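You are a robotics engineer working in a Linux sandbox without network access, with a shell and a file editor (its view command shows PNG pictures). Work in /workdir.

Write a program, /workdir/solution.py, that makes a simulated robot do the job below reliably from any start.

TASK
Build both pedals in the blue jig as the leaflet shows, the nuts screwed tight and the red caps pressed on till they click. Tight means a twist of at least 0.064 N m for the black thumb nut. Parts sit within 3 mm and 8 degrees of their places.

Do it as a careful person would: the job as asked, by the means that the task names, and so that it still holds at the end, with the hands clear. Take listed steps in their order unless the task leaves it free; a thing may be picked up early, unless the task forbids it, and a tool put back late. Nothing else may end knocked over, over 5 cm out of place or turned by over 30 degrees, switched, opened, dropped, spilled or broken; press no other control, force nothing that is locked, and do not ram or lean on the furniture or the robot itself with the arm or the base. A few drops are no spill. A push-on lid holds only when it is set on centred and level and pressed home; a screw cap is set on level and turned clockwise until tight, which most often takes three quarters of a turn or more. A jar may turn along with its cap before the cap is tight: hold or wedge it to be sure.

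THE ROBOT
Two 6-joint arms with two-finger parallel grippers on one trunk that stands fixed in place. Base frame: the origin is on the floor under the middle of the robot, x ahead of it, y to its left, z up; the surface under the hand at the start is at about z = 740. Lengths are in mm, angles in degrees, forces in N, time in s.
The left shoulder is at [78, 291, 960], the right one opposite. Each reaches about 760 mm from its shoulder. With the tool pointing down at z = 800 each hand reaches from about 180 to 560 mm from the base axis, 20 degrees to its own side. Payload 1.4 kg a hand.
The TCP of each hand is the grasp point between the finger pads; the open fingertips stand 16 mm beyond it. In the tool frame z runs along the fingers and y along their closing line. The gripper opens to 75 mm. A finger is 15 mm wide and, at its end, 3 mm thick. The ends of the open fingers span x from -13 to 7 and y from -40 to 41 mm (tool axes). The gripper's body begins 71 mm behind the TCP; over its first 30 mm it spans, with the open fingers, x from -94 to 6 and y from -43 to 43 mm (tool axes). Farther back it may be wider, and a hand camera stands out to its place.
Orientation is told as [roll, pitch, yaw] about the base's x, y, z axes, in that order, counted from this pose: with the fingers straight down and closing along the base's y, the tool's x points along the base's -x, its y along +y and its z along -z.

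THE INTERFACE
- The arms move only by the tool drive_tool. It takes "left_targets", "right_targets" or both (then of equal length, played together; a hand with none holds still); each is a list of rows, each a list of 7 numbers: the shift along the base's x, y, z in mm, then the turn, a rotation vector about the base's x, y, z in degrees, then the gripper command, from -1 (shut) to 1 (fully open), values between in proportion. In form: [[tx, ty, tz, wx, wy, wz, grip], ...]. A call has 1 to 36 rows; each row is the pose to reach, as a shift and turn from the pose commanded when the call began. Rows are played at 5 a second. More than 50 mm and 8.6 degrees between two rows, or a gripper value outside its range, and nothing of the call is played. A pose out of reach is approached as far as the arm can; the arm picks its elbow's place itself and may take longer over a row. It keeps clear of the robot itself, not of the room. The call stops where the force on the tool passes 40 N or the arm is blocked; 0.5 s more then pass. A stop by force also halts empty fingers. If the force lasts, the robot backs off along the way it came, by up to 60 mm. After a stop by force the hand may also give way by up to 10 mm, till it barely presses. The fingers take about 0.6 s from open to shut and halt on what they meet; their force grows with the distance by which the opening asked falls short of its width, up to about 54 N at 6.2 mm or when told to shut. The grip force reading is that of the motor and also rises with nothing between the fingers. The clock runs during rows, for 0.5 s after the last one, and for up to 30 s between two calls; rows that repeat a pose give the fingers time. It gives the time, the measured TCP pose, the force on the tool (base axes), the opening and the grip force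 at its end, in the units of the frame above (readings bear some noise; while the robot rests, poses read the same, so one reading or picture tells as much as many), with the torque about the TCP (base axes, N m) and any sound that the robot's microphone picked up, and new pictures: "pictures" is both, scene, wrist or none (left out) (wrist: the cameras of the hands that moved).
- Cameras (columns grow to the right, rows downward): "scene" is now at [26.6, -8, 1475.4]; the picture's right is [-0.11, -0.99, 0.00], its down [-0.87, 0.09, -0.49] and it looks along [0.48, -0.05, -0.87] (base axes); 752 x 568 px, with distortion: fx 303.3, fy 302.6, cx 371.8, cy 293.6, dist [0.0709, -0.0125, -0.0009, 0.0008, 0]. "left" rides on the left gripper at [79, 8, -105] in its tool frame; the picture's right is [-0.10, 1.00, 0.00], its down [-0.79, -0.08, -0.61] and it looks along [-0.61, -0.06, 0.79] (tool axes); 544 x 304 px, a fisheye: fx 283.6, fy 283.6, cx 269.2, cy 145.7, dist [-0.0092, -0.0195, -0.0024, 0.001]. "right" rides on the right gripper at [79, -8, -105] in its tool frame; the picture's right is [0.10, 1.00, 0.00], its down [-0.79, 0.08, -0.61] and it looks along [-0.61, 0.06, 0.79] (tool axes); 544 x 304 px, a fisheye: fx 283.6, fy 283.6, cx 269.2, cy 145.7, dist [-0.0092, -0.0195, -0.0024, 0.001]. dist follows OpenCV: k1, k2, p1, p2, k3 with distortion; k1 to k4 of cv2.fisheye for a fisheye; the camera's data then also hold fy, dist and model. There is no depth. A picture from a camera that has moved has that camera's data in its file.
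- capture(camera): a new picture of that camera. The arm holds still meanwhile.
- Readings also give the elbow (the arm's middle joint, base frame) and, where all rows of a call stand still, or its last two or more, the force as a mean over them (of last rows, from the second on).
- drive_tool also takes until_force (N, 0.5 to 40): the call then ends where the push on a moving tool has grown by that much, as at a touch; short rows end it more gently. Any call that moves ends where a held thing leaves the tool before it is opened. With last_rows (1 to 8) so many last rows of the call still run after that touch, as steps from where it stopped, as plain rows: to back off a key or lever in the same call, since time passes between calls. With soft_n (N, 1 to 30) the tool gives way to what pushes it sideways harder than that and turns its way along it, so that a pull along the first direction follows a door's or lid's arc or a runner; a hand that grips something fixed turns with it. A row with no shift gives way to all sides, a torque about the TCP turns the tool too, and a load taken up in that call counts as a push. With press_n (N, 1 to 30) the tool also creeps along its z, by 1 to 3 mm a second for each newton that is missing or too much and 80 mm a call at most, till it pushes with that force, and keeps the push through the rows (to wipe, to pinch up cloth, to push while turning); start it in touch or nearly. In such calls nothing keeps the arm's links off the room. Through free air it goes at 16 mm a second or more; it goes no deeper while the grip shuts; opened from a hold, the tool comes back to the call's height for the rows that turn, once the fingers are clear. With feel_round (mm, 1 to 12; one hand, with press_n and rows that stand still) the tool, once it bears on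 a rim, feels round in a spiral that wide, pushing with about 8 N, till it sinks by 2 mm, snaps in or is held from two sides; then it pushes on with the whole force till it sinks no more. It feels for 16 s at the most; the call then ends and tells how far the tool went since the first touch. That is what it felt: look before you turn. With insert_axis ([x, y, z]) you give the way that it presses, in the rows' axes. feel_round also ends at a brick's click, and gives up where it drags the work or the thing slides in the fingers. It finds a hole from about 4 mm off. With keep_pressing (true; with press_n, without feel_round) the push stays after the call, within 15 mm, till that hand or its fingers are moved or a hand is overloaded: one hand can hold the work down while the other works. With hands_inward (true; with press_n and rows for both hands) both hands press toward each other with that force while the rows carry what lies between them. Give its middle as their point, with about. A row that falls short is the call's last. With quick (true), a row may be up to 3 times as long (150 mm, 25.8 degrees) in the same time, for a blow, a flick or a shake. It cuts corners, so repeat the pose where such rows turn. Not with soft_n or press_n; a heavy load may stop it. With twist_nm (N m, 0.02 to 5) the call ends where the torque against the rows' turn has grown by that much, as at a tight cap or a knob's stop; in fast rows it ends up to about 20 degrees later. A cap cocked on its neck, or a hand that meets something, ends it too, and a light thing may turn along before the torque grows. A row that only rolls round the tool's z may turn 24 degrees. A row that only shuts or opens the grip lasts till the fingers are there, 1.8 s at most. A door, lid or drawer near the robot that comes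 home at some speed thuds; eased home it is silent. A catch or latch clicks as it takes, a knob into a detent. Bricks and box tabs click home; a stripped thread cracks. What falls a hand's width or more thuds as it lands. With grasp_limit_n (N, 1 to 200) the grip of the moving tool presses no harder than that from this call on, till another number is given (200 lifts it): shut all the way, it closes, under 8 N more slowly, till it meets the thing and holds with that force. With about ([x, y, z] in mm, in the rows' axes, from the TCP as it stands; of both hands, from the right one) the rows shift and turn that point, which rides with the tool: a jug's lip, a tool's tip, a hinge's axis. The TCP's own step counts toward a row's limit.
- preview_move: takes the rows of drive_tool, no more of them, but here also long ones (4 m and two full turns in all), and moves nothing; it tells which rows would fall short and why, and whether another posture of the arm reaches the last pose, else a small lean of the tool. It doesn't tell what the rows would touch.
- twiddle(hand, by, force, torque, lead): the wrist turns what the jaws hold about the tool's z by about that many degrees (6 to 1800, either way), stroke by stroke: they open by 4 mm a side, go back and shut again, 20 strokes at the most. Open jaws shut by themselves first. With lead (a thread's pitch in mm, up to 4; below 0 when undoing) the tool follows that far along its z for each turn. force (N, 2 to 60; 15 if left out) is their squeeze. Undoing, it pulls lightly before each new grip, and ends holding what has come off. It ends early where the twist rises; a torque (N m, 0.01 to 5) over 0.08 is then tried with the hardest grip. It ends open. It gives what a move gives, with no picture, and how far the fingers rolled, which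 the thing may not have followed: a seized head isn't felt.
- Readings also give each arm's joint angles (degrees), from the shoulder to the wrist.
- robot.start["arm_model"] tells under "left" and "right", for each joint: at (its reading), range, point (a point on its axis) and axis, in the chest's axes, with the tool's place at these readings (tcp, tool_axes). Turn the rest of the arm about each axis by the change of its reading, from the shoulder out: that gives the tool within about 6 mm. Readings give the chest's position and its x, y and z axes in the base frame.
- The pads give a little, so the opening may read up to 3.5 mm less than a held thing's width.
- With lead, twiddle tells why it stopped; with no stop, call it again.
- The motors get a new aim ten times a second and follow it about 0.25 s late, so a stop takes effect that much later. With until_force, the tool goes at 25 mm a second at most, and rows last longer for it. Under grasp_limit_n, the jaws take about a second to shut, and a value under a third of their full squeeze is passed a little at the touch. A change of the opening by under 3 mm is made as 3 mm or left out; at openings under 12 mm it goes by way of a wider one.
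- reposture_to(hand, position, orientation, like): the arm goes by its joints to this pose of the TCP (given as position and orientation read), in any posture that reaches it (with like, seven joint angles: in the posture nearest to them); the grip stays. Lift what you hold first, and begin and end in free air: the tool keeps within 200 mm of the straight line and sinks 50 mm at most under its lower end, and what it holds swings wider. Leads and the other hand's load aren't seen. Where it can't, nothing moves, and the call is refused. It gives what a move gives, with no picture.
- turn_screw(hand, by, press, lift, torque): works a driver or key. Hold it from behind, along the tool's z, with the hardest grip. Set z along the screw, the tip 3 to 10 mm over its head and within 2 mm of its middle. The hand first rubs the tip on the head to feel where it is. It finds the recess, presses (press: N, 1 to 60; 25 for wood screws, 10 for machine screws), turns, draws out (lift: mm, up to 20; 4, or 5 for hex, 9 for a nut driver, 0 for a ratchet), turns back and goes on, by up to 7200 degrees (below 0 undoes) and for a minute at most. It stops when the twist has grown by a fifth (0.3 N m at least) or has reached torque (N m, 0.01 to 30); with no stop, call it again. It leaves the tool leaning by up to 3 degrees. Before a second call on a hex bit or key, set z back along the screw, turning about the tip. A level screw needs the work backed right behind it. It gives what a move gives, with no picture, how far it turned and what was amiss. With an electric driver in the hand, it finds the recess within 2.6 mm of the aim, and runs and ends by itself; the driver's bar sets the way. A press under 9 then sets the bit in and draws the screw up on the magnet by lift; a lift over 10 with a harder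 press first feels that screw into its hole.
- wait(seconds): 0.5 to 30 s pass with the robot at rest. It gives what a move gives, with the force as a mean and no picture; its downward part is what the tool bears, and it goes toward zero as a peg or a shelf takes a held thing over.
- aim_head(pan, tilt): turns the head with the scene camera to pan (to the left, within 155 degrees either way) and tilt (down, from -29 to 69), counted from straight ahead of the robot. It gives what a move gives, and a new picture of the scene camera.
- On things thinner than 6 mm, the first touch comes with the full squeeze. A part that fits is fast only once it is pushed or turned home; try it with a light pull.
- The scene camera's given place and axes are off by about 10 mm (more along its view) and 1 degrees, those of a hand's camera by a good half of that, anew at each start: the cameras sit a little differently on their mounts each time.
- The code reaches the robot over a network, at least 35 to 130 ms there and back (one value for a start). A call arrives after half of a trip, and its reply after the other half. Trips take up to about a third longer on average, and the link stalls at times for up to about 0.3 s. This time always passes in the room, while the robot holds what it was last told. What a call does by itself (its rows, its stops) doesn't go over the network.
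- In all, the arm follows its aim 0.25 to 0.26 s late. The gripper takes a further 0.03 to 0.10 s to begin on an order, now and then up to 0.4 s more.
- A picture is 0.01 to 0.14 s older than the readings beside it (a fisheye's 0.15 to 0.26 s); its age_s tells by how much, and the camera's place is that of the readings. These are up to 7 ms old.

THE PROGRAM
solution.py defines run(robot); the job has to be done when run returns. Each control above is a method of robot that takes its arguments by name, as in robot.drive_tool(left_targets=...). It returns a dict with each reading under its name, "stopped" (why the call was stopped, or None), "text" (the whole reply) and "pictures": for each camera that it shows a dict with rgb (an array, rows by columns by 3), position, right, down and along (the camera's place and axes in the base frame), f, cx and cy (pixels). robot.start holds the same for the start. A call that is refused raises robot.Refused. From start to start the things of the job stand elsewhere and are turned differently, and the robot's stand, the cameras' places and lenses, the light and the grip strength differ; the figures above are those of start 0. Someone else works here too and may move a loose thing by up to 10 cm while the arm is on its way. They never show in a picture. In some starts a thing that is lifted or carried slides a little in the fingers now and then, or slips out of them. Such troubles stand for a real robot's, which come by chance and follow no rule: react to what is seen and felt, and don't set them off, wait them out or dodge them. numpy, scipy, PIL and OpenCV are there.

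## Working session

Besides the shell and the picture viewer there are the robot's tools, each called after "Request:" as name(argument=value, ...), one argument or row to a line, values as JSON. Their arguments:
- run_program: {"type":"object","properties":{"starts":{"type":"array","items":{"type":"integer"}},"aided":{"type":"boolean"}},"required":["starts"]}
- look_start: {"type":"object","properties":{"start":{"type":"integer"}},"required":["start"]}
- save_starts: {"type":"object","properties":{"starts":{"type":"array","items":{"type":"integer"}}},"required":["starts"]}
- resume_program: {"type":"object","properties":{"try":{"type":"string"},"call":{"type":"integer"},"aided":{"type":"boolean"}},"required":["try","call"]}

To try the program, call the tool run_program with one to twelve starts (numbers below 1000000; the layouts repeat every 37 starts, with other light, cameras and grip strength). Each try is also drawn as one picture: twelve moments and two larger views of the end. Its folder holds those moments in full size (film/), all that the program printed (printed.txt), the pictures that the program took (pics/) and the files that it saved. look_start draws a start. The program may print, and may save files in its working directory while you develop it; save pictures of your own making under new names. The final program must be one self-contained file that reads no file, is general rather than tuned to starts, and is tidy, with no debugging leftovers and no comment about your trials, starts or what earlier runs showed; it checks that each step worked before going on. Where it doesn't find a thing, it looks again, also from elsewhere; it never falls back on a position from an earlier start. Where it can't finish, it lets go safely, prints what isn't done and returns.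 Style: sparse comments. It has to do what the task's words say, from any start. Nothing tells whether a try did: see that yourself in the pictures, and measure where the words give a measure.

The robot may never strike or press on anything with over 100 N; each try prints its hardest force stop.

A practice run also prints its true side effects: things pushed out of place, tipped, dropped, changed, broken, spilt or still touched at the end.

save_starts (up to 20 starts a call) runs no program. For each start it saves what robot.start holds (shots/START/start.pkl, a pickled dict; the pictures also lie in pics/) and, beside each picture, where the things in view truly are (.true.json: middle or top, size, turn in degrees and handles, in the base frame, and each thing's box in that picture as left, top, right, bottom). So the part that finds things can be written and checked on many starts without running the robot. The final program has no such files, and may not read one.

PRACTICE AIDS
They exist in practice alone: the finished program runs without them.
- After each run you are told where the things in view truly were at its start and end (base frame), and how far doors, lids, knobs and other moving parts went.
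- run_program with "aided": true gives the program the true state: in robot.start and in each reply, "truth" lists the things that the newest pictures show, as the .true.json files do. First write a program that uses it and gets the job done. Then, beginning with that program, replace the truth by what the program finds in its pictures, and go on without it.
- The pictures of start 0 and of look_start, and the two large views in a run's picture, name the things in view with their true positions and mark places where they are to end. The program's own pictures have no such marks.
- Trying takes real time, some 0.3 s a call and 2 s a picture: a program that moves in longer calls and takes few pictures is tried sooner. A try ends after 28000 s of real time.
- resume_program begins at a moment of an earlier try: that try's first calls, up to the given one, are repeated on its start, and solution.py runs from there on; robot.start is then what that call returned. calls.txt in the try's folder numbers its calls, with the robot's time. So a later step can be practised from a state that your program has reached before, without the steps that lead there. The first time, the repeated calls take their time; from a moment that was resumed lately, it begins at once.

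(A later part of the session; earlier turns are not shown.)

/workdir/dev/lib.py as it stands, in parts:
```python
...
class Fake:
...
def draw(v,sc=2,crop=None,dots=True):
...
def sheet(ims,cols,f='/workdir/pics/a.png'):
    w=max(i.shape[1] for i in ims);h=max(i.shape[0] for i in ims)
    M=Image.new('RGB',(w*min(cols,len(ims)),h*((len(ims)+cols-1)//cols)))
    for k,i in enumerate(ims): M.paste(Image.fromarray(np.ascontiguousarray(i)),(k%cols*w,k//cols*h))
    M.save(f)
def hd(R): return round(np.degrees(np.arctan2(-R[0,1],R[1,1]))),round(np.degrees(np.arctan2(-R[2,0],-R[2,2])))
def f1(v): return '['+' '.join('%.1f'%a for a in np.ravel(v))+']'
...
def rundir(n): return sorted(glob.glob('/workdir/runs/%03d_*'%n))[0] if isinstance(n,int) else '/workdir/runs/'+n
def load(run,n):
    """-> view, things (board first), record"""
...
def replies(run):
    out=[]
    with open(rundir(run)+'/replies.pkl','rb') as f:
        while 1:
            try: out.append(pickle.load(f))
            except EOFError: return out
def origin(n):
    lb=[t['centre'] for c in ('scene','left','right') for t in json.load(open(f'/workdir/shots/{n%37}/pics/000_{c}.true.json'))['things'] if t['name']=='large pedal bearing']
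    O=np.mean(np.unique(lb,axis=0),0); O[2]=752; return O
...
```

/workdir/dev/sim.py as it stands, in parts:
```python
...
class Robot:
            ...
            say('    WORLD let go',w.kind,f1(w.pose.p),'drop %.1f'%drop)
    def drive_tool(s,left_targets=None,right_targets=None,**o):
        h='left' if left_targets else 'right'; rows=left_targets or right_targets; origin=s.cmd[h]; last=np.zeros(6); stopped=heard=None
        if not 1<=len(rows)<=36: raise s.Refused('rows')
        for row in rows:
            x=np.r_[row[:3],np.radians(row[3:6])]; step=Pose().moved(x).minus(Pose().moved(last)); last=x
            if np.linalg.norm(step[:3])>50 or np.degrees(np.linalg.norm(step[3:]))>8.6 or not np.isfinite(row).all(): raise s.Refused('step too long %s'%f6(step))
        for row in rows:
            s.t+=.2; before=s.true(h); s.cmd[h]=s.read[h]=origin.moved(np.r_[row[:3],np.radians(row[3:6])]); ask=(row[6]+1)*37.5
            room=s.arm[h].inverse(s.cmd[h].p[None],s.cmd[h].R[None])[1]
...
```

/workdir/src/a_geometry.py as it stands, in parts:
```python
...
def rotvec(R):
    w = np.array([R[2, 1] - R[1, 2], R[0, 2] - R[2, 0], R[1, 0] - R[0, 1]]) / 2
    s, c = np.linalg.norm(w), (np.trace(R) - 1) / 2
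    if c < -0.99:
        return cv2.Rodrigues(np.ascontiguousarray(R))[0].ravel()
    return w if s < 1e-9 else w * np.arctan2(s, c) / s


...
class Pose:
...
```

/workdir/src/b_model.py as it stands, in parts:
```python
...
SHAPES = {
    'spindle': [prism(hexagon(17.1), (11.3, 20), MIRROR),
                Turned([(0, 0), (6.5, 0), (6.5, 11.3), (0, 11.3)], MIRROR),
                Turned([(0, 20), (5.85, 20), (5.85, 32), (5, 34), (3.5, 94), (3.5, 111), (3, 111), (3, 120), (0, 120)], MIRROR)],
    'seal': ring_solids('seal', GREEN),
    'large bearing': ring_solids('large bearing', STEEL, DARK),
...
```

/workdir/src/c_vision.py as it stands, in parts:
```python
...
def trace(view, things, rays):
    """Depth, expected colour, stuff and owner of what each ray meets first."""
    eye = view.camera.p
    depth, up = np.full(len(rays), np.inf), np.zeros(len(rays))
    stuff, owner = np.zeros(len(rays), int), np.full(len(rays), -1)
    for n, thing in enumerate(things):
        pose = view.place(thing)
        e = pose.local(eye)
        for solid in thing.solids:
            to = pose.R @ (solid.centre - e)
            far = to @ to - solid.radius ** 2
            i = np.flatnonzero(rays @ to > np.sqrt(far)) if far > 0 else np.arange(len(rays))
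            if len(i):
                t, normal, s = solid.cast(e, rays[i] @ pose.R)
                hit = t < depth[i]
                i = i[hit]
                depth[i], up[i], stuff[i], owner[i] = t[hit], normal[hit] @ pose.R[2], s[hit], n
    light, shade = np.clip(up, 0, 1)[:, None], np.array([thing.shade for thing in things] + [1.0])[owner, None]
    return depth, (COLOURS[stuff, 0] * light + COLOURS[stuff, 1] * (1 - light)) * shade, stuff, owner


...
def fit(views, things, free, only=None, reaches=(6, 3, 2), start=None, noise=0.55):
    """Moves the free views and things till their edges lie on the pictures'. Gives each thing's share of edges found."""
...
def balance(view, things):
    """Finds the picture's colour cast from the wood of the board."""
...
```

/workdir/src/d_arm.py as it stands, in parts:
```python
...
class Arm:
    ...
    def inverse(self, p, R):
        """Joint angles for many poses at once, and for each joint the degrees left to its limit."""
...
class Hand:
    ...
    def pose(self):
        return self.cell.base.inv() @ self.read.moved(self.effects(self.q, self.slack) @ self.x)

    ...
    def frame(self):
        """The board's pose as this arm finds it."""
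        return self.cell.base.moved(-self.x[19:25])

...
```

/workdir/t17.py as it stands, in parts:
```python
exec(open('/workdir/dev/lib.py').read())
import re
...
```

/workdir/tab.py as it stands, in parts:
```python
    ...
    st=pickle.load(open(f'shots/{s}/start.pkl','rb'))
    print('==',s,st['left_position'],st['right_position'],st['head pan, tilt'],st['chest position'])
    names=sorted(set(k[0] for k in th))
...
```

```bash
cd /workdir && for s in 47 52 60; do echo == $s; grep -v '^  #' runs/021_start$s/log.txt | grep -E '^route|TROUBLE|raised|STOP|TEXT|checkpoint|push|in seat|work in|SLID|missing|END|set down|in the way' | cut -c1-170; done
```

```text
== 47
    missing? small bearing [0.0 210.0 10.0] 27 0.08 1
== checkpoint (c33 t98 r118) {'drive_tool': 58, 'aim_head': 3, 'capture': 23}
route spindle r(0,10)(0,10) g[0.0 60.0] d0 to[149.8 -64.0] 0.0  (c33 t98 r132)
  work in 0 10.0 gap 7.7 F[-2.6 -1.9 8.9] lag[0.4 -0.5 4.3]
  work in 1 10.1 gap 7.7 F[-1.9 -0.3 6.9] lag[0.9 -1.3 4.4]
  work in 2 9.7 gap 7.7 F[-3.7 -2.0 8.7] lag[0.8 -1.2 4.1]
  work in 3 10.1 gap 7.7 F[3.8 2.3 9.6] lag[0.9 -1.1 4.5]
  work in 4 9.9 gap 7.7 F[-4.8 -1.8 6.4] lag[0.9 -1.2 4.3]
  work in 5 10.2 gap 7.7 F[2.8 1.9 9.1] lag[1.1 -0.1 4.5]
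  in seat spindle [-0.5 -0.0 0.4] 0.90 82 True
== checkpoint (c72 t168 r307) {'drive_tool': 204, 'aim_head': 3, 'capture': 48}
route spindle l(0,10)(0,10) g[0.0 60.0] d0 to[149.8 64.0] 0.0  (c72 t168 r307)
in the way body [172.3 223.8 14.0]
route body l(-39,56)(-120,-25) g[0.0 71.0] d0 to[150.0 168.0] > l(15,20)(-45,20) g[0.0 71.0] d0 to[149.8 64.0] 9.5 to wait (c72 t168 r308)
set down body [150.0 168.0 0.0] [0.0 0.0 1.0] (c80 t184 r339)
route body l(15,20)(-45,20) g[0.0 71.0] d0 to[149.8 64.0] 0.3 to wait (c92 t208 r380)
route spindle l(0,10)(0,10) g[0.0 60.0] d0 to[149.8 64.0] 0.0  (c92 t208 r380)
  in seat spindle [-0.0 0.0 0.1] 0.87 79 True
== checkpoint (c110 t238 r422) {'drive_tool': 285, 'aim_head': 3, 'capture': 72}
route seal l(-45,-10)(-135,-10) g[0.0 2.0] d4 to[149.8 64.0] 2.9  (c110 t238 r430)
  in seat seal [0.2 0.0 -0.7] 0.54 50 True
== checkpoint (c127 t272 r476) {'drive_tool': 320, 'aim_head': 3, 'capture': 81}
route seal r(45,-15)(-60,-15) g[0.0 2.0] d4 to[149.8 -64.0] 2.5  (c127 t272 r484)
  in seat seal [-0.1 -0.0 -1.2] 0.80 46 True
== checkpoint (c145 t313 r547) {'drive_tool': 371, 'aim_head': 3, 'capture': 91}
route large bearing r(45,10)(30,10) g[0.0 3.5] d20 to[149.8 -64.0] 1.1  (c145 t313 r552)
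  in seat large bearing [-0.2 0.0 0.0] 0.61 79 True
== checkpoint (c162 t345 r600) {'drive_tool': 407, 'aim_head': 3, 'capture': 100}
route large bearing l(-135,15)(-60,15) g[0.0 3.5] d16 to[149.8 64.0] 1.2  (c162 t345 r604)
  in seat large bearing [0.8 0.5 0.3] 0.62 78 True
== checkpoint (c180 t382 r661) {'drive_tool': 451, 'aim_head': 3, 'capture': 111}
route body l(15,20)(-45,20) g[0.0 71.0] d0 to[149.8 64.0] 0.3  (c180 t382 r662)
  in seat body [0.0 0.1 0.4] 0.56 389 True
== checkpoint (c213 t434 r774) {'drive_tool': 527, 'aim_head': 3, 'capture': 129}
route body r(-41,15)(45,15) g[0.0 71.0] d0 to[149.8 -64.0] 0.1  (c213 t434 r774)
  work in 0 5.1 gap 25.6 F[-3.4 -1.5 8.2] lag[-0.5 0.7 4.3]
  work in 1 5.1 gap 25.6 F[-2.2 -0.6 8.1] lag[0.4 0.6 4.3]
  work in 2 4.8 gap 25.6 F[-3.0 -2.5 7.7] lag[0.4 1.4 4.1]
  work in 3 0.7 gap 25.6 F[3.8 2.1 0.7] lag[1.1 0.7 -0.2]
  in seat body [-0.1 0.9 0.4] 0.50 341 True
== checkpoint (c239 t487 r934) {'drive_tool': 665, 'aim_head': 3, 'capture': 145}
route small bearing r(105,15)(45,15) g[0.0 3.0] d12 to[149.8 -64.0] 0.9  (c239 t487 r938)
  in seat small bearing [0.1 0.0 -0.1] 0.93 24 True
== checkpoint (c256 t514 r1005) {'drive_tool': 715, 'aim_head': 3, 'capture': 159}
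route small bearing l(60,15)(-45,15) g[0.0 3.0] d12 to[149.8 64.0] 0.9  (c256 t514 r1008)
  work in 0 9.6 gap 16.3 F[3.9 -1.8 3.0] lag[0.3 -0.6 2.0]
  in seat small bearing [0.1 -0.3 5.0] 0.57 58 True
push small bearing left (-45,15) h 5.0 (c273 t547 r1090)
    missing? small bearing [150.1 63.8 107.1] 32 0.00 1
  in seat small bearing [-0.1 -0.2 -0.2] 0.94 24 True
== checkpoint (c283 t562 r1124) {'drive_tool': 816, 'aim_head': 3, 'capture': 172}
route bush l(-120,15)(-45,15) g[0.0 4.0] d6 to[149.8 64.0] 1.0  (c283 t562 r1128)
  in seat bush [-0.2 -0.0 -0.1] 0.54 27 True
== checkpoint (c304 t593 r1177) {'drive_tool': 851, 'aim_head': 3, 'capture': 184}
route bush r(30,10)(60,10) g[0.0 4.0] d6 to[149.8 -64.0] 1.0  (c304 t593 r1181)
  in seat bush [0.0 -0.1 -0.0] 0.55 25 True
== checkpoint (c326 t628 r1225) {'drive_tool': 882, 'aim_head': 3, 'capture': 194}
route nut r(-75,10)(45,10) g[0.0 5.5] d3 to[149.8 -64.0] 0.4  (c326 t628 r1226)
  in seat nut [0.2 0.2 4.9] 0.78 51 True
  STOP stopped in row 3 (right hand): the torque grew by the amount asked; the commanded pose is now the measured one
  STOP stopped in row 3 (right hand): the torque grew by the amount asked; the commanded pose is now the measured one
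== checkpoint (c407 t851 r1737) {'drive_tool': 1354, 'aim_head': 3, 'capture': 222}
route nut l(75,15)(-45,15) g[0.0 5.5] d3 to[149.8 64.0] 0.4  (c407 t851 r1738)
  in seat nut [-0.2 0.1 5.9] 0.87 51 True
  STOP stopped in row 16 (left hand): the torque grew by the amount asked; the commanded pose is now the measured one
  STOP stopped in row 3 (left hand): the torque grew by the amount asked; the commanded pose is now the measured one
== checkpoint (c485 t1057 r2167) {'drive_tool': 1748, 'aim_head': 3, 'capture': 249}
route cap l(-90,22)(0,5) g[0.0 13.5] d0 to[150.0 154.5] > l(-90,50)(90,-40) g[0.0 15.0] d0 to[45.0 250.0] > l(30,15)(-30,15) g[0.0 15.0] d3 to[149.8 64.0] 15.5  (c485 t10
set down cap [150.0 154.5 13.0] [0.0 1.0 0.0] (c496 t1080 r2202)
route cap l(-91,48)(75,-40) g[0.0 15.0] d0 to[45.0 250.0] > l(30,15)(-30,15) g[0.0 15.0] d3 to[149.8 64.0] 7.8  (c508 t1102 r2242)
set down cap [45.0 250.0 0.0] [0.0 0.0 1.0] (c519 t1119 r2271)
    SLID [-2.4 0.1 2.7][-0.1 -0.2 -0.3] 0.60
route cap l(30,15)(-30,15) g[0.0 15.0] d3 to[149.8 64.0] 0.0  (c531 t1148 r2306)
  in seat cap [0.4 -0.5 1.2] 0.83 96 True
push cap left (-30,15) h 1.2 (c551 t1175 r2350)
  TEXT c558 heard: snap
  in seat cap [0.7 -0.7 -0.7] 0.96 50 True
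== checkpoint (c562 t1189 r2385) {'drive_tool': 1895, 'aim_head': 3, 'capture': 296}
route cap r(0,10)(30,10) g[0.0 15.0] d3 to[149.8 -64.0] 0.0  (c562 t1189 r2386)
  in seat cap [-0.1 -0.0 0.9] 0.91 63 True
push cap right (30,10) h 0.9 (c582 t1220 r2439)
  TEXT c589 heard: snap
  in seat cap [0.5 0.3 -0.6] 0.89 64 True
== checkpoint (c593 t1234 r2463) {'drive_tool': 1954, 'aim_head': 3, 'capture': 309}
route reflector r(0,15)(0,15) g[0.0 53.0] d10 to[149.8 -100.9] 0.6  (c593 t1234 r2463)
  in seat reflector [-0.4 -0.2 0.3] 0.78 22 True
== checkpoint (c614 t1260 r2516) {'drive_tool': 1992, 'aim_head': 3, 'capture': 323}
route reflector r(0,15)(0,15) g[0.0 53.0] d10 to[149.8 -27.1] 0.6  (c614 t1260 r2516)
  in seat reflector [-0.1 0.2 -0.1] 0.54 25 True
== checkpoint (c638 t1289 r2587) {'drive_tool': 2044, 'aim_head': 3, 'capture': 338}
route reflector l(0,15)(0,15) g[0.0 53.0] d10 to[149.8 27.1] 0.9  (c638 t1289 r2588)
  in seat reflector [0.1 -0.0 -0.4] 0.74 24 True
== checkpoint (c655 t1319 r2624) {'drive_tool': 2073, 'aim_head': 3, 'capture': 344}
route reflector l(0,15)(0,15) g[0.0 53.0] d10 to[149.8 100.9] 0.6  (c655 t1319 r2625)
    SLID [0.8 0.4 -1.7][-0.7 1.1 -1.6] 0.89
  in seat reflector [0.5 -0.1 -0.3] 0.75 24 True
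== checkpoint (c676 t1347 r2680) {'drive_tool': 2113, 'aim_head': 3, 'capture': 355}
END [] (c678 t1352 r2687)
== 52
    missing? small bearing [0.0 -210.0 10.0] 28 0.03 1
== checkpoint (c28 t80 r94) {'drive_tool': 49, 'aim_head': 3, 'capture': 23}
route body l(18,37)(-120,-30) g[-36.6 34.9] d0 to[89.6 105.0] > r(150,-50)(-15,40) g[0.0 71.0] d0 to[175.0 -265.0] > r(-45,50)(45,50) g[0.0 71.0] d0 to[149.8 64.0] 24.2 t
set down body [89.6 105.0 43.1] [-0.9 0.5 0.0] (c40 t106 r134)
    missing? small bearing [0.0 210.0 10.0] 27 0.01 1
route body r(150,-50)(-15,40) g[0.0 71.0] d0 to[175.0 -265.0] > r(-45,50)(45,50) g[0.0 71.0] d0 to[149.8 64.0] 12.8 to wait (c51 t134 r195)
set down body [175.0 -265.0 0.0] [0.0 0.0 1.0] (c63 t160 r253)
route body r(-45,50)(45,50) g[0.0 71.0] d0 to[149.8 64.0] 5.0 to wait (c79 t197 r325)
route cap l(0,50)(0,50) g[0.0 15.0] d0 to[50.0 0.0] > l(0,35)(0,35) g[0.0 15.0] d3 to[149.8 64.0] 11.4 to wait (c79 t197 r345)
set down cap [50.0 0.0 0.0] [0.0 0.0 1.0] (c89 t241 r386)
route cap l(0,35)(0,35) g[0.0 15.0] d3 to[149.8 64.0] 1.9 to wait (c101 t260 r415)
route spindle r(20,25)(20,25) g[0.0 60.0] d0 to[149.8 -64.0] 0.6  (c101 t260 r415)
  work in 0 10.1 gap 8.0 F[-4.4 -2.2 2.3] lag[0.5 -0.2 4.7]
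  work in 1 11.7 gap 8.0 F[4.4 2.2 7.3] lag[2.5 -0.7 6.3]
  work in 2 9.8 gap 8.0 F[-9.9 -4.2 3.8] lag[0.3 0.5 4.3]
  work in 3 19.4 gap 8.0 F[-8.2 -3.1 10.4] lag[9.7 3.2 13.7]
  work in 4 14.1 gap 8.0 F[-5.2 -2.2 7.1] lag[4.0 2.0 8.5]
  work in 5 16.9 gap 8.0 F[2.4 0.5 10.7] lag[8.6 3.7 11.3]
  in seat spindle [-0.9 -0.5 -0.3] 0.91 88 True
== checkpoint (c141 t328 r553) {'drive_tool': 365, 'aim_head': 3, 'capture': 105}
route spindle l(0,30)(0,30) g[0.0 60.0] d0 to[149.8 64.0] 1.1  (c141 t328 r553)
  in seat spindle [-0.4 0.0 0.4] 0.89 60 True
== checkpoint (c160 t361 r615) {'drive_tool': 413, 'aim_head': 3, 'capture': 119}
route seal l(45,35)(-30,35) g[0.0 2.0] d8 to[149.8 64.0] 3.8  (c160 t361 r617)
  in seat seal [-0.0 -0.3 -0.0] 0.60 50 True
== checkpoint (c175 t386 r658) {'drive_tool': 445, 'aim_head': 3, 'capture': 126}
route seal r(45,35)(30,35) g[0.0 2.0] d8 to[149.8 -64.0] 3.8  (c175 t386 r659)
  in seat seal [0.2 0.0 0.2] 0.71 55 True
== checkpoint (c192 t420 r705) {'drive_tool': 479, 'aim_head': 3, 'capture': 135}
route large bearing r(45,30)(15,30) g[0.0 3.5] d8 to[149.8 -64.0] 1.8  (c192 t420 r705)
  in seat large bearing [0.4 -0.4 0.7] 0.49 68 True
== checkpoint (c211 t448 r771) {'drive_tool': 529, 'aim_head': 3, 'capture': 148}
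route large bearing l(45,30)(-30,30) g[0.0 3.5] d8 to[149.8 64.0] 1.9  (c211 t448 r771)
  in seat large bearing [0.5 0.6 0.3] 0.54 62 True
== checkpoint (c227 t482 r840) {'drive_tool': 586, 'aim_head': 3, 'capture': 158}
route body r(-45,50)(45,50) g[0.0 71.0] d0 to[149.8 64.0] 5.0  (c227 t482 r840)
  work in 0 1.2 gap 25.6 F[-3.1 -1.0 -0.2] lag[-0.0 -0.9 -0.1]
  in seat body [0.3 0.5 -0.1] 0.61 310 True
== checkpoint (c254 t532 r988) {'drive_tool': 706, 'aim_head': 3, 'capture': 176}
route body r(62,15)(0,10) g[0.0 46.0] d0 to[95.0 -70.0] > r(0,50)(120,-40) g[0.0 36.0] d0 to[55.0 -125.0] > r(-60,35)(0,35) g[0.0 71.0] d0 to[149.8 -64.0] 17.8  (c254 t53
set down body [95.0 -70.0 12.9] [-1.0 0.0 0.0] (c264 t549 r1033)
route body r(1,50)(120,-40) g[0.0 36.0] d0 to[55.0 -125.0] > r(-60,35)(0,35) g[0.0 71.0] d0 to[149.8 -64.0] 9.8  (c276 t574 r1095)
set down body [55.0 -125.0 0.0] [0.0 0.0 1.0] (c283 t589 r1131)
route body r(-60,35)(0,35) g[0.0 71.0] d0 to[149.8 -64.0] 2.2  (c297 t624 r1182)
  in seat body [0.7 -0.0 -0.0] 0.66 426 True
== checkpoint (c323 t669 r1262) {'drive_tool': 905, 'aim_head': 3, 'capture': 221}
route small bearing r(15,30)(15,30) g[0.0 3.0] d13 to[149.8 -64.0] 2.2  (c323 t669 r1263)
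  in seat small bearing [-0.1 0.1 5.2] 0.40 87 True
push small bearing right (15,30) h 5.2 (c343 t697 r1338)
  in seat small bearing [0.0 0.0 -0.2] 0.68 23 True
== checkpoint (c355 t714 r1385) {'drive_tool': 996, 'aim_head': 3, 'capture': 248}
route small bearing l(15,30)(-30,30) g[0.0 3.0] d12 to[149.8 64.0] 2.4  (c355 t714 r1385)
  work in 0 11.0 gap 16.0 F[-1.8 1.7 1.5] lag[1.6 0.2 3.2]
    missing? small bearing [149.4 63.8 102.1] 26 0.00 1
  in seat small bearing [0.0 -0.0 0.0] 0.35 51 False
  in seat small bearing [0.0 -0.0 0.0] 0.35 33 False
  in seat small bearing [-0.0 0.1 11.3] 0.36 24 True
push small bearing left (0,35) h 11.3 (c383 t755 r1477)
    missing? small bearing [149.4 64.0 113.4] 46 0.02 1
  in seat small bearing [0.1 0.2 -0.2] 0.57 24 True
== checkpoint (c395 t773 r1515) {'drive_tool': 1096, 'aim_head': 3, 'capture': 271}
route bush l(0,30)(-30,30) g[0.0 4.0] d6 to[149.8 64.0] 2.3  (c395 t773 r1515)
  work in 0 3.0 gap 12.0 F[3.8 -1.0 2.0] lag[1.8 -0.2 1.7]
  in seat bush [0.0 0.1 -0.9] 0.65 25 True
== checkpoint (c411 t800 r1557) {'drive_tool': 1128, 'aim_head': 3, 'capture': 280}
route bush r(0,30)(30,30) g[0.0 4.0] d11 to[149.8 -64.0] 2.1  (c411 t800 r1558)
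  in seat bush [-0.1 0.1 -0.2] 0.65 27 True
== checkpoint (c431 t832 r1600) {'drive_tool': 1156, 'aim_head': 3, 'capture': 291}
route nut r(15,30)(0,30) g[0.0 5.5] d3 to[149.8 -64.0] 1.6  (c431 t832 r1601)
    missing? nut [150.0 -64.3 115.6] 51 0.06 1
  in seat nut [0.2 0.7 6.0] 0.84 50 True
  STOP stopped in row 9 (right hand): the torque grew by the amount asked; the commanded pose is now the measured one
  STOP stopped in row 3 (right hand): the torque grew by the amount asked; the commanded pose is now the measured one
== checkpoint (c548 t1107 r2239) {'drive_tool': 1734, 'aim_head': 3, 'capture': 341}
route nut l(15,30)(-30,30) g[0.0 5.5] d3 to[149.8 64.0] 1.9  (c548 t1107 r2239)
  in seat nut [0.5 0.2 5.4] 0.90 51 True
  STOP stopped in row 4 (left hand): the torque grew by the amount asked; the commanded pose is now the measured one
  STOP stopped in row 3 (left hand): the torque grew by the amount asked; the commanded pose is now the measured one
== checkpoint (c679 t1397 r3078) {'drive_tool': 2502, 'aim_head': 3, 'capture': 404}
route cap l(0,35)(0,35) g[0.0 15.0] d3 to[149.8 64.0] 1.9  (c679 t1397 r3079)
  in seat cap [-0.1 0.3 -0.0] 0.55 58 True
push cap left (0,35) h -0.0 (c704 t1430 r3160)
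  TEXT c713 heard: snap
  in seat cap [0.3 0.1 -0.2] 0.90 62 True
== checkpoint (c717 t1449 r3215) {'drive_tool': 2605, 'aim_head': 3, 'capture': 432}
route cap r(0,30)(30,30) g[0.0 15.0] d3 to[149.8 -64.0] 1.2  (c717 t1449 r3216)
  in seat cap [0.6 0.2 -0.6] 0.64 94 True
push cap right (30,30) h -0.6 (c748 t1491 r3320)
  TEXT c756 heard: snap
  in seat cap [0.5 0.2 -0.4] 0.92 64 True
== checkpoint (c760 t1508 r3368) {'drive_tool': 2719, 'aim_head': 3, 'capture': 464}
route reflector r(0,30)(0,30) g[0.0 53.0] d10 to[149.8 -100.9] 1.8  (c760 t1508 r3368)
  in seat reflector [0.3 -0.1 -0.0] 0.70 24 True
== checkpoint (c779 t1532 r3414) {'drive_tool': 2751, 'aim_head': 3, 'capture': 477}
route reflector r(0,35)(0,35) g[0.0 53.0] d10 to[149.8 -27.1] 2.7  (c779 t1532 r3414)
  in seat reflector [0.3 0.2 0.4] 0.47 24 True
== checkpoint (c796 t1557 r3471) {'drive_tool': 2793, 'aim_head': 3, 'capture': 489}
route reflector l(0,40)(0,40) g[0.0 53.0] d12 to[149.8 27.1] 3.4  (c796 t1557 r3471)
  in seat reflector [0.4 0.1 0.3] 0.61 21 True
== checkpoint (c821 t1594 r3537) {'drive_tool': 2839, 'aim_head': 3, 'capture': 507}
route reflector l(0,30)(0,30) g[0.0 53.0] d10 to[149.8 100.9] 2.1  (c821 t1594 r3537)
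  in seat reflector [0.1 0.1 -0.2] 0.68 24 True
== checkpoint (c836 t1617 r3591) {'drive_tool': 2879, 'aim_head': 3, 'capture': 519}
END [] (c838 t1624 r3598)
== 60
== checkpoint (c26 t68 r85) {'drive_tool': 39, 'aim_head': 3, 'capture': 25}
route spindle r(0,10)(0,10) g[0.0 60.0] d0 to[149.8 -64.0] 0.0  (c26 t68 r95)
  in seat spindle [0.2 -0.1 0.3] 0.95 108 True
== checkpoint (c48 t109 r150) {'drive_tool': 79, 'aim_head': 3, 'capture': 37}
route spindle l(20,15)(-40,15) g[0.0 60.0] d0 to[149.8 64.0] 0.0  (c48 t109 r150)
    SLID [7.1 0.9 9.3][-0.3 4.8 2.3] 0.85
  in seat spindle [-0.0 0.1 0.3] 0.85 90 True
== checkpoint (c67 t141 r227) {'drive_tool': 140, 'aim_head': 3, 'capture': 50}
route seal r(-45,-15)(-60,-15) g[0.0 2.0] d4 to[149.8 64.0] 2.6  (c67 t141 r234)
  in seat seal [-0.1 -0.1 -0.7] 0.80 45 True
== checkpoint (c87 t184 r312) {'drive_tool': 202, 'aim_head': 3, 'capture': 65}
route seal r(45,-15)(120,-15) g[0.0 2.0] d4 to[149.8 -64.0] 2.3  (c87 t184 r321)
  in seat seal [-0.0 0.0 0.0] 0.35 33 False
  in seat seal [0.2 -0.3 -0.5] 0.88 32 True
== checkpoint (c104 t223 r382) {'drive_tool': 249, 'aim_head': 3, 'capture': 76}
route large bearing r(45,10)(0,10) g[0.0 3.5] d20 to[149.8 -64.0] 1.1  (c104 t223 r385)
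  in seat large bearing [-0.2 0.1 0.6] 0.65 81 True
== checkpoint (c121 t251 r424) {'drive_tool': 276, 'aim_head': 3, 'capture': 86}
route large bearing r(45,15)(15,15) g[0.0 3.5] d16 to[149.8 64.0] 1.1  (c121 t251 r429)
  in seat large bearing [0.2 -0.9 0.3] 0.62 81 True
== checkpoint (c136 t279 r468) {'drive_tool': 306, 'aim_head': 3, 'capture': 93}
route body l(-20,25)(-120,25) g[0.0 24.0] d0 to[70.0 34.6] > r(60,45)(120,-45) g[0.0 36.0] d0 to[55.0 -70.0] > r(-15,20)(45,20) g[0.0 71.0] d0 to[149.8 64.0] 13.6  (c136 
set down body [70.0 34.6 12.9] [-0.5 -0.9 0.0] (c144 t298 r495)
route body r(60,44)(120,-45) g[0.0 36.0] d0 to[55.0 -70.0] > r(-15,20)(45,20) g[0.0 71.0] d0 to[149.8 64.0] 7.5  (c156 t328 r549)
set down body [55.0 -70.0 0.0] [0.0 0.0 1.0] (c164 t348 r580)
route body r(-14,20)(45,20) g[0.0 71.0] d0 to[149.8 64.0] 0.2  (c176 t377 r629)
  work in 0 1.1 gap 25.5 F[-2.0 -0.7 -1.0] lag[0.0 0.2 0.4]
  in seat body [0.3 0.2 -0.2] 0.54 379 True
== checkpoint (c202 t426 r717) {'drive_tool': 482, 'aim_head': 3, 'capture': 131}
route body r(-66,15)(0,15) g[0.0 71.0] d0 to[149.8 -64.0] 0.1  (c202 t426 r718)
  work in 0 6.1 gap 25.5 F[-2.4 -1.5 7.9] lag[0.3 0.4 4.3]
  work in 1 5.9 gap 25.5 F[1.6 1.5 9.9] lag[0.9 0.1 4.1]
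  work in 2 2.1 gap 25.5 F[-2.9 -0.3 -1.4] lag[0.1 -0.1 0.3]
  in seat body [0.5 -0.1 0.5] 0.58 427 True
== checkpoint (c227 t473 r871) {'drive_tool': 614, 'aim_head': 3, 'capture': 145}
route small bearing r(75,15)(-45,15) g[0.0 3.0] d12 to[149.8 -64.0] 1.0  (c227 t473 r877)
  in seat small bearing [0.0 -0.2 5.5] 0.56 62 True
push small bearing right (-45,10) h 5.5 (c244 t504 r929)
  in seat small bearing [0.1 0.0 -0.4] 0.88 24 True
== checkpoint (c255 t522 r997) {'drive_tool': 715, 'aim_head': 3, 'capture': 161}
route small bearing r(60,15)(45,15) g[0.0 3.0] d12 to[149.8 64.0] 0.9  (c255 t522 r1001)
  in seat small bearing [0.1 0.2 5.0] 0.70 101 True
push small bearing right (45,10) h 5.0 (c272 t549 r1075)
    missing? small bearing [149.9 63.8 107.0] 35 0.05 1
  in seat small bearing [0.1 0.1 -0.4] 0.98 22 True
== checkpoint (c282 t563 r1109) {'drive_tool': 804, 'aim_head': 3, 'capture': 178}
route bush r(60,15)(-15,15) g[0.0 4.0] d11 to[149.8 64.0] 1.0  (c282 t563 r1113)
  in seat bush [-0.0 0.4 -0.1] 0.48 29 True
== checkpoint (c298 t589 r1160) {'drive_tool': 839, 'aim_head': 3, 'capture': 188}
route bush r(90,15)(90,15) g[0.0 4.0] d11 to[149.8 -64.0] 1.0  (c298 t589 r1164)
  in seat bush [0.1 0.0 -0.0] 0.50 26 True
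== checkpoint (c314 t615 r1198) {'drive_tool': 861, 'aim_head': 3, 'capture': 198}
route nut r(15,10)(15,10) g[0.0 5.5] d3 to[149.8 -64.0] 0.4  (c314 t615 r1199)
  in seat nut [0.0 0.2 5.4] 0.75 51 True
  STOP stopped in row 4 (right hand): the torque grew by the amount asked; the commanded pose is now the measured one
  STOP stopped in row 3 (right hand): the torque grew by the amount asked; the commanded pose is now the measured one
== checkpoint (c395 t833 r1693) {'drive_tool': 1312, 'aim_head': 3, 'capture': 231}
route nut r(45,15)(15,15) g[0.0 5.5] d3 to[149.8 64.0] 0.4  (c395 t833 r1694)
  in seat nut [0.0 0.1 5.4] 0.86 48 True
  STOP stopped in row 4 (right hand): the torque grew by the amount asked; the commanded pose is now the measured one
  STOP stopped in row 3 (right hand): the torque grew by the amount asked; the commanded pose is now the measured one
== checkpoint (c472 t1043 r2142) {'drive_tool': 1722, 'aim_head': 3, 'capture': 260}
route cap l(0,20)(-45,20) g[0.0 15.0] d3 to[149.8 64.0] 0.3  (c472 t1043 r2142)
  in seat cap [-0.7 0.3 0.7] 0.85 63 True
push cap left (-45,20) h 0.7 (c492 t1078 r2188)
  TEXT c500 heard: snap
  in seat cap [0.3 -0.6 -0.1] 0.91 64 True
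== checkpoint (c504 t1094 r2224) {'drive_tool': 1785, 'aim_head': 3, 'capture': 273}
route cap r(-105,10)(15,10) g[0.0 15.0] d3 to[149.8 -64.0] 0.0  (c504 t1094 r2224)
  in seat cap [0.0 -0.0 0.7] 0.88 95 True
push cap right (15,10) h 0.7 (c524 t1129 r2286)
  TEXT c531 heard: snap
  in seat cap [0.9 0.3 -0.7] 0.94 50 True
== checkpoint (c535 t1143 r2311) {'drive_tool': 1849, 'aim_head': 3, 'capture': 292}
route reflector r(0,15)(0,15) g[0.0 53.0] d10 to[149.8 -100.9] 0.6  (c535 t1143 r2311)
  in seat reflector [0.0 -0.0 -0.3] 0.67 24 True
== checkpoint (c550 t1165 r2352) {'drive_tool': 1880, 'aim_head': 3, 'capture': 299}
route reflector r(0,15)(0,15) g[0.0 53.0] d10 to[149.8 -27.1] 0.6  (c550 t1165 r2352)
  in seat reflector [0.0 0.1 -0.4] 0.69 24 True
== checkpoint (c567 t1189 r2414) {'drive_tool': 1928, 'aim_head': 3, 'capture': 311}
route reflector r(0,15)(0,15) g[0.0 53.0] d10 to[149.8 27.1] 0.6  (c567 t1189 r2415)
  in seat reflector [-0.1 -0.1 -0.2] 0.63 24 True
== checkpoint (c588 t1216 r2462) {'drive_tool': 1962, 'aim_head': 3, 'capture': 323}
route reflector r(0,15)(0,15) g[0.0 53.0] d10 to[149.8 100.9] 0.7  (c588 t1216 r2463)
  in seat reflector [0.3 0.0 -0.2] 0.77 21 True
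== checkpoint (c605 t1239 r2511) {'drive_tool': 1999, 'aim_head': 3, 'capture': 333}
END [] (c607 t1246 r2517)
```

```bash
cd /workdir && export OMP_NUM_THREADS=1 && python3 - <<'E'
exec(open('/workdir/dev/lib.py').read())
R=replies('021_start56')
for n,name,k,r in R[114:]:
    rows=k.get('right_targets') or k.get('left_targets') or []
    print(n,name,'R' if 'right_targets' in k else 'L',len(rows),f1(rows[-1]) if rows else '', 't%.1f'%r['time'] if 'time' in r else '',f1(r.get('right_position',0)),f1(r.get('right_orientation',0)),f1(r.get('right_joint angles',0)),f1(r.get('right_contact_force',0)))
print(R[118][3]['text']); print(R[119][3]['text'])
ims=[]
for n in (40,41):
    v,T,r=load('021_start56',n); balance(v,T); fit([v],T,[v],reaches=(2,)); ims.append(draw(v,1.5)); print(f1(v.pose.p),f1(r['expected'][0]),f1(np.degrees(r['q'])))
sheet(ims,1)
E
```

```text
115 drive_tool R 7 [1.2 -0.5 0.3 0.2 -0.1 -0.1 -1.0] t227.0 [384.2 -31.3 769.0] [-2.1 -20.7 2.1] [41.8 40.1 0.0 100.4 24.7 104.8 38.2] [0.2 -0.3 0.2]
116 drive_tool R 4 [0.3 -0.1 16.0 -0.0 0.1 0.0 -1.0] t228.5 [384.4 -31.2 783.0] [-2.1 -20.7 2.1] [41.8 38.3 0.0 99.6 27.3 104.8 38.2] [0.7 -0.3 -2.8]
117 capture L 0   [0.0] [0.0] [0.0] [0.0]
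118 drive_tool R 17 [151.3 -16.5 112.5 2.1 2.3 30.1 -1.0] t233.5 [530.4 -50.4 889.6] [1.0 -17.0 31.1] [27.6 65.7 0.0 23.4 74.0 88.0 -3.3] [1.9 1.1 -3.0]
119 drive_tool R 2 [3.6 1.1 5.9 0.5 -1.3 0.1 -1.0] t234.5 [538.9 -46.3 902.3] [0.6 -20.0 31.2] [27.6 65.3 0.0 21.7 73.1 88.2 -3.3] [0.6 0.1 1.4]
120 drive_tool R 5 [-0.2 0.1 -10.5 -0.0 -0.0 0.0 -1.0] t236.2 [540.0 -44.9 893.3] [0.5 -20.9 31.3] [27.7 61.2 0.0 32.0 66.0 88.2 -3.3] [-8.4 -4.4 -2.7]
121 capture L 0   [0.0] [0.0] [0.0] [0.0]
122 drive_tool R 30 [3.4 3.6 -142.5 0.8 -1.7 -0.1 -1.0] t238.7 [539.0 -45.7 889.5] [0.6 -20.1 31.2] [27.7 62.2 0.0 30.8 67.0 88.2 -3.3] [8.0 4.9 1.4]
123 wait L 0  t240.3 [539.0 -45.7 889.6] [0.6 -20.1 31.2] [27.7 62.2 0.0 30.8 67.0 88.2 -3.3] [7.1 3.8 0.0]
124 drive_tool R 4 [0.0 0.0 0.0 0.0 0.0 0.0 -0.2] t242.1 [538.8 -45.5 891.3] [0.5 -20.3 31.3] [27.7 61.9 0.0 31.0 66.9 88.3 -3.3] [3.2 1.1 0.2]
125 drive_tool R 9 [0.3 0.1 61.7 0.0 -0.2 0.0 -0.2] t243.7 [540.1 -44.0 918.3] [0.4 -21.6 31.4] [27.8 66.6 0.0 15.5 76.4 88.3 -3.3] [-1.3 -1.5 2.0]
126 drive_tool R 22 [-282.2 -340.7 49.2 -2.3 18.5 -39.9 1.0] t248.9 [256.4 -387.4 964.8] [1.6 -2.6 -9.3] [-22.9 -4.9 0.0 112.4 70.4 87.8 -13.6] [0.9 -0.5 0.1]
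127 drive_tool R 2 [0.2 1.3 24.7 0.3 0.5 0.2 1.0] t249.9 [256.2 -385.4 989.1] [1.9 -2.0 -9.0] [-22.6 -4.8 0.0 106.8 76.5 87.7 -13.6] [-1.2 -0.2 -0.8]
time: 234.5
left_position: [258.8, 391.3, 1002.2]
left_orientation: [0.0, -3.5, 8.4]
left_contact_force: [0.2, 0.7, -0.4]
left_moment: [0.03, 0.0, -0.01]
left_finger_gap: 75.0
left_grip_force: 0.0
left_joint angles: [-22.5, -5.3, 0.0, 104.1, 77.8, 89.2, -14.0]
left_elbow: [55.9, 298.1, 1223.1]
right_position: [538.9, -46.3, 902.3]
right_orientation: [0.6, -20.0, 31.2]
right_contact_force: [0.6, 0.1, 1.4]
right_moment: [0.02, 0.02, 0.01]
right_finger_gap: 19.8
right_grip_force: 27.5
right_joint angles: [27.6, 65.3, 0.0, 21.7, 73.1, 88.2, -3.3]
right_elbow: [290.0, -180.0, 1069.9]
right joints allow a turn about the tool's z of: [120.0, -110.0]
chest position: [-0.0, 0.1, 960.0]
chest axes: [[1.0, 0.0, 0.0], [0.0, 1.0, 0.0], [0.0, 0.0, 1.0]]
head pan, tilt: [0.1, 58.0]
time: 236.2
left_position: [258.8, 391.3, 1002.2]
left_orientation: [0.0, -3.5, 8.4]
left_contact_force: [1.0, 0.4, -0.8]
left_moment: [-0.04, 0.01, 0.02]
left_finger_gap: 75.0
left_grip_force: 0.1
left_joint angles: [-22.5, -5.3, 0.0, 104.1, 77.8, 89.2, -14.0]
left_elbow: [55.9, 298.1, 1223.1]
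right_position: [540.0, -44.9, 893.3]
right_orientation: [0.5, -20.9, 31.3]
right_contact_force: [-8.4, -4.4, -2.7]
right_moment: [0.03, -0.08, 0.02]
right_finger_gap: 19.8
right_grip_force: 28.0
right_joint angles: [27.7, 61.2, 0.0, 32.0, 66.0, 88.2, -3.3]
right_elbow: [282.0, -183.1, 1086.9]
right joints allow a turn about the tool's z of: [120.0, -110.0]
chest position: [-0.0, 0.1, 960.0]
chest axes: [[1.0, 0.0, 0.0], [0.0, 1.0, 0.0], [0.0, 0.0, 1.0]]
head pan, tilt: [0.1, 58.0]
[-1.9 -45.7 35.6] [-2.2 -45.6 35.6] [41.8 38.3 99.7 27.2 104.7 38.2]
[144.6 -66.6 136.4] [152.5 -62.4 147.4] [27.7 61.0 32.4 65.8 88.2 -3.4]
```

View /workdir/pics/a.png

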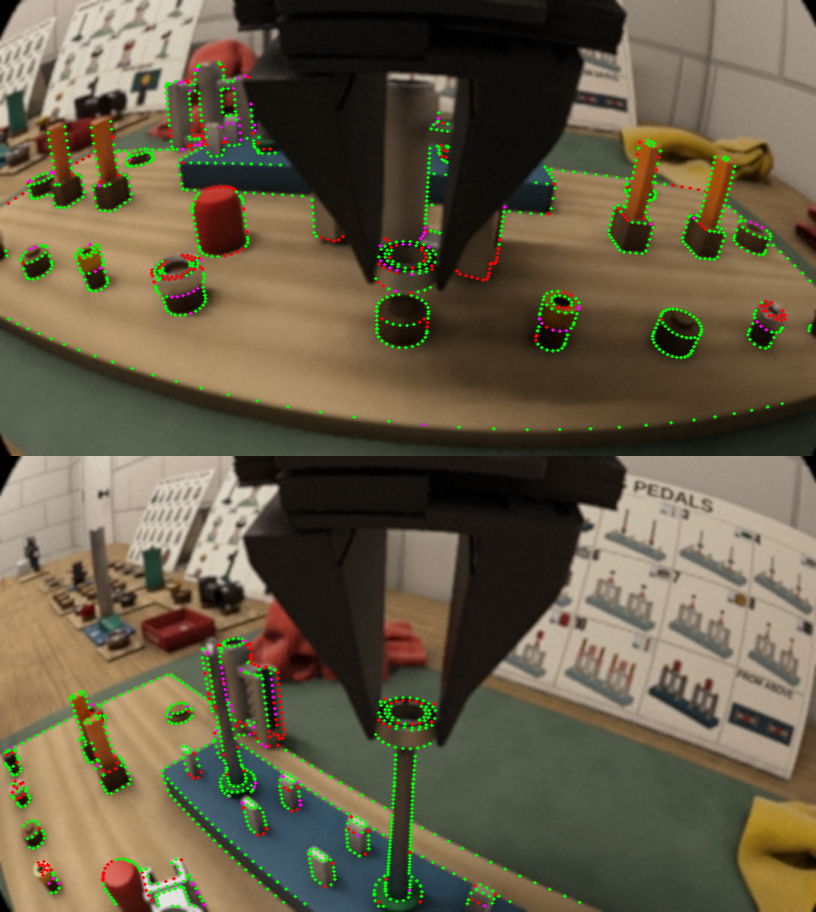

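View /workdir/runs/021_start52/film.png

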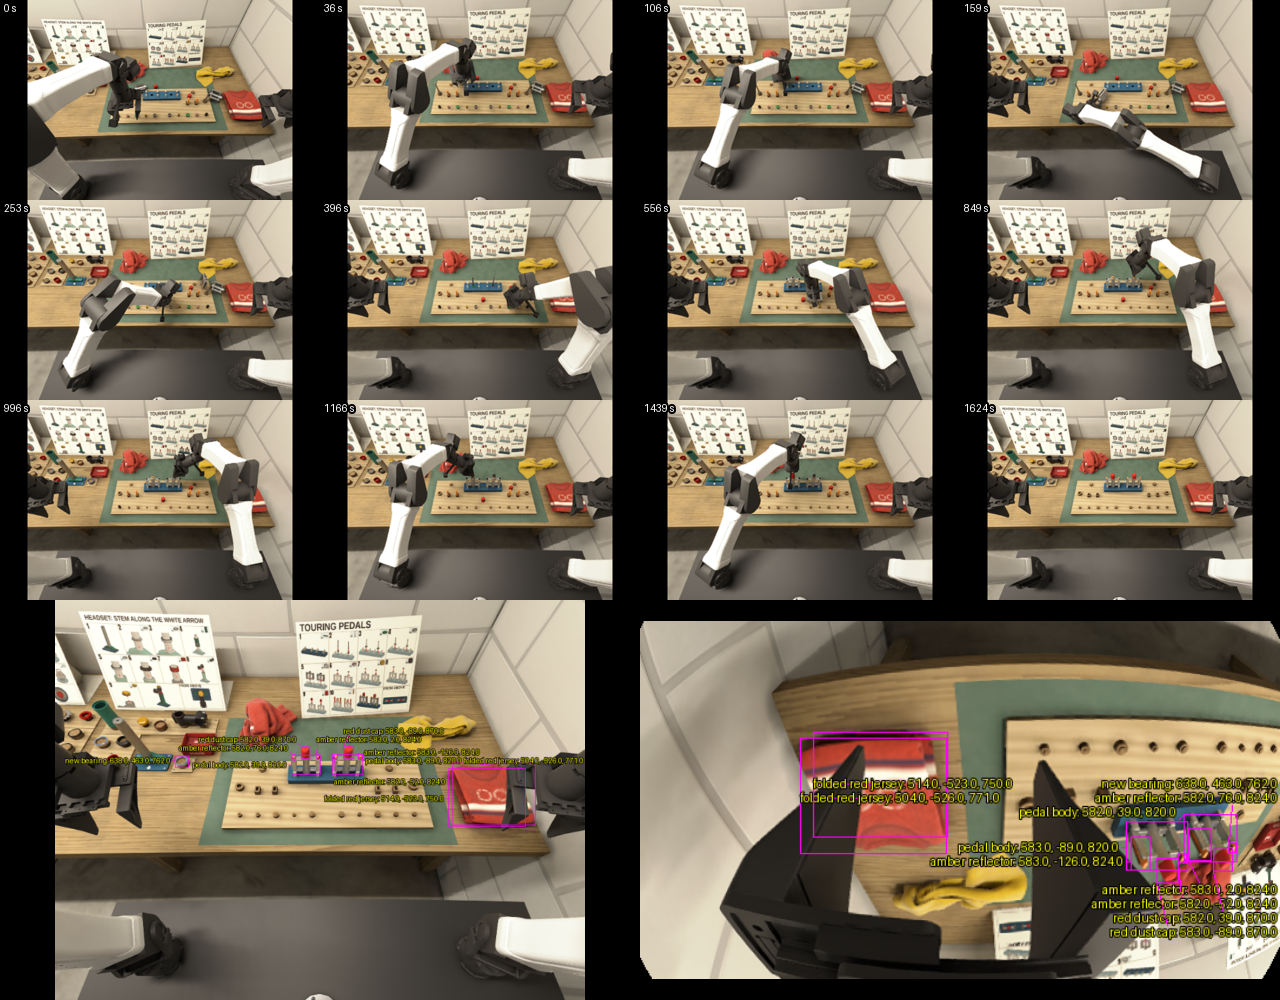

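```bash
cd /workdir && export OMP_NUM_THREADS=1 && cat >> dev/lib.py <<'E'
def state(run,n):
    import io
    class R: n=0; time=0; Refused=Fake.Refused
    r=R()
    class U(pickle.Unpickler):
        def persistent_load(s,p): return r if p[0]=='robot' else Fake.Refused if p[0]=='refused' else globals()[p[1]] if p[0]=='class' else SHAPES[p[1]]
    return U(open(rundir(run)+'/state_%03d.pkl'%n,'rb')).load()[2]
E
python3 - <<'E'
exec(open('/workdir/dev/lib.py').read())
c=state('021_start56',105); h=c.hands[1]
print('base',f1(c.base.p),c.base.yaw,'frame',f1(h.frame.p),f1(np.degrees(rotvec(h.frame.R))),'x',f1(np.degrees(h.x[:19])),f1(h.x[19:22]))
print('L frame',f1(c.hands[0].frame.p),f1(np.degrees(rotvec(c.hands[0].frame.R))),f1(np.degrees(c.hands[0].x[:19])))
print(f1(np.degrees(h.arm.range)), np.linalg.norm(np.diff(h.arm.points,axis=0),axis=1))
O=origin(56); print(O)
for n in range(36,42):
    v,T,r=load('021_start56',n); P=Pose(O)@v.pose
    q,room=h.arm.inverse(P.p[None],P.R[None]); F=h.frame@v.pose; q2,_=h.arm.inverse(F.p[None],F.R[None])
    print(n,'read',f1(np.degrees(r['q'])),'true',f1(np.degrees(q[0])),'frame',f1(np.degrees(q2[0])),hd(P.R),f1(P.p-r['read'][0]))
E
grep -E '^  #.* r ' runs/021_start56/log.txt | cut -c1-100; grep -E '^route|^base' runs/021_start56/log.txt
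```

```text
base [370.7 16.5 752.0] 0.1840135366609817 frame [396.6 28.5 752.3] [-0.1 0.7 0.4] x [0.9 0.1 -0.7 -3.0 1.1 1.7 0.0 0.0 0.0 -0.0 -0.0 0.0 0.0 0.0 0.0 -0.1 -0.1 0.0 0.1] [-25.9 -12.0 -0.3]
L frame [385.6 18.5 746.3] [-0.1 1.1 -0.5] [0.6 1.0 -0.0 -2.3 -0.3 2.4 0.0 0.0 0.0 0.0 0.0 0.0 0.0 0.0 0.0 -0.0 0.1 0.0 0.1]
[-148.0 173.0 -88.0 118.0 2.0 175.0 -88.0 88.0 2.0 178.0 -118.0 118.0] [ 45.55 263.98 252.22  83.89  52.98]
[382.  25. 752.]
36 read [42.0 36.8 99.5 29.0 105.0 38.0] true [44.2 33.9 103.9 23.6 107.2 41.2] frame [42.8 36.6 99.1 25.9 106.2 39.6] (0, 25) [-4.7 11.0 5.4]
37 read [42.1 39.7 100.9 24.5 105.3 38.1] true [44.1 37.0 105.4 18.8 107.4 41.1] frame [42.8 39.5 100.6 21.2 106.4 39.5] (0, 25) [-4.3 10.4 5.1]
38 read [41.8 39.9 100.6 24.7 104.8 38.3] true [43.8 37.1 105.1 19.1 106.9 41.3] frame [42.5 39.6 100.3 21.5 105.9 39.7] (0, 25) [-4.4 10.6 5.2]
39 read [42.0 40.0 100.5 24.6 104.8 38.2] true [43.8 37.4 104.8 19.1 106.9 41.4] frame [42.6 39.9 100.0 21.5 106.0 39.8] (0, 25) [-3.5 9.6 4.6]
40 read [41.8 38.3 99.7 27.2 104.7 38.2] true [43.8 35.6 104.0 21.7 106.9 41.3] frame [42.5 38.2 99.2 24.1 106.0 39.7] (0, 25) [-4.3 10.5 4.6]
41 read [27.7 61.0 32.4 65.8 88.2 -3.4] true [29.0 50.5 53.7 51.9 90.0 -0.9] frame [28.5 58.4 39.2 59.1 89.4 -1.7] (30, 24) [-13.4 3.3 -4.9]
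  #1 c8 r 578 0.85 e[-17.1 0.2 5.1][1.4 -4.0 -1.1]
  #6 c20 r 454 0.87 e[8.6 -5.5 3.1][-0.1 -0.4 -0.3]
  #7 c22 r 747 0.87 e[0.6 -1.3 0.8][-0.1 0.0 -0.1]
  #8 c24 r 1138 0.87 e[-0.6 0.5 -1.7][-0.1 -0.3 0.1]
  #10 c30 r 544 0.80 e[0.9 0.3 -0.9][0.2 0.0 0.0] | spindle 84 0.96 d[-0.0 0.1 -0.0][-0.0 0.0 0.0]
  #11 c32 r 594 0.82 e[-0.7 -0.2 0.7][0.1 0.0 -0.0] | spindle 83 0.89 d[-0.1 0.0 0.1][0.0 -0.2 0.0]
  #12 c35 r 629 0.84 e[-0.3 -0.4 -0.6][-0.0 0.1 -0.0] | spindle 76 0.87 d[-0.2 -0.0 -0.2][-0.0 -0.1 
  #13 c38 r 793 0.87 e[-0.4 -1.4 -1.2][-0.1 0.1 -0.1] | spindle 74 0.85 d[-0.4 0.1 0.5][-0.1 -0.7 0.
  #14 c40 r 791 0.86 e[-0.3 -0.7 -0.3][-0.0 0.0 -0.0] | spindle 74 0.79 d[0.2 0.0 -0.4][-0.1 0.5 -0.
  #15 c46 r 946 0.86 e[-0.1 -0.6 -0.1][-0.0 -0.1 -0.0]
  #36 c108 r 1205 0.91 e[-0.7 -0.6 1.5][-0.0 -0.0 0.1] | large bearing 98 0.56 d[-0.0 0.0 0.0][0.1 -
  #37 c110 r 1033 0.87 e[-0.2 -1.0 -0.1][-0.0 0.0 0.1] | large bearing 84 0.58 d[0.3 0.0 0.1][0.1 0.
  #38 c112 r 1038 0.86 e[0.8 -1.0 0.3][0.0 -0.0 -0.1] | large bearing 85 0.56 d[0.0 -0.0 0.0][0.0 0.
  #39 c114 r 1031 0.85 e[0.6 -0.8 -0.5][-0.0 0.1 -0.2] | large bearing 85 0.60 d[-0.0 0.0 -0.1][-0.1
  #40 c117 r 1104 0.89 e[0.2 -0.1 0.0][-0.1 -0.0 -0.0] | large bearing 71 0.58 d[-0.4 0.0 -0.0][-0.4
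  #41 c121 r 901 0.87 e[-7.9 -4.3 -11.0][-0.6 1.0 -0.0] | large bearing 74 0.80 d[-0.2 0.1 0.4][-0.2
base [370.7 16.5 752.0] 0.2
route spindle r(0,25)(0,25) g[0.0 60.0] d0 to[149.8 -64.0] 0.6  (c27 t71 r84)
route spindle l(40,15)(-20,15) g[0.0 60.0] d0 to[149.8 64.0] 0.1  (c47 t107 r127)
route seal l(45,35)(30,35) g[0.0 2.0] d8 to[149.8 64.0] 3.8  (c67 t142 r204)
route seal l(-45,35)(-30,35) g[0.0 2.0] d8 to[149.8 -64.0] 3.8  (c84 t173 r286)
route large bearing r(0,25)(30,25) g[0.0 3.5] d12 to[149.8 -64.0] 1.5  (c105 t208 r358)
```

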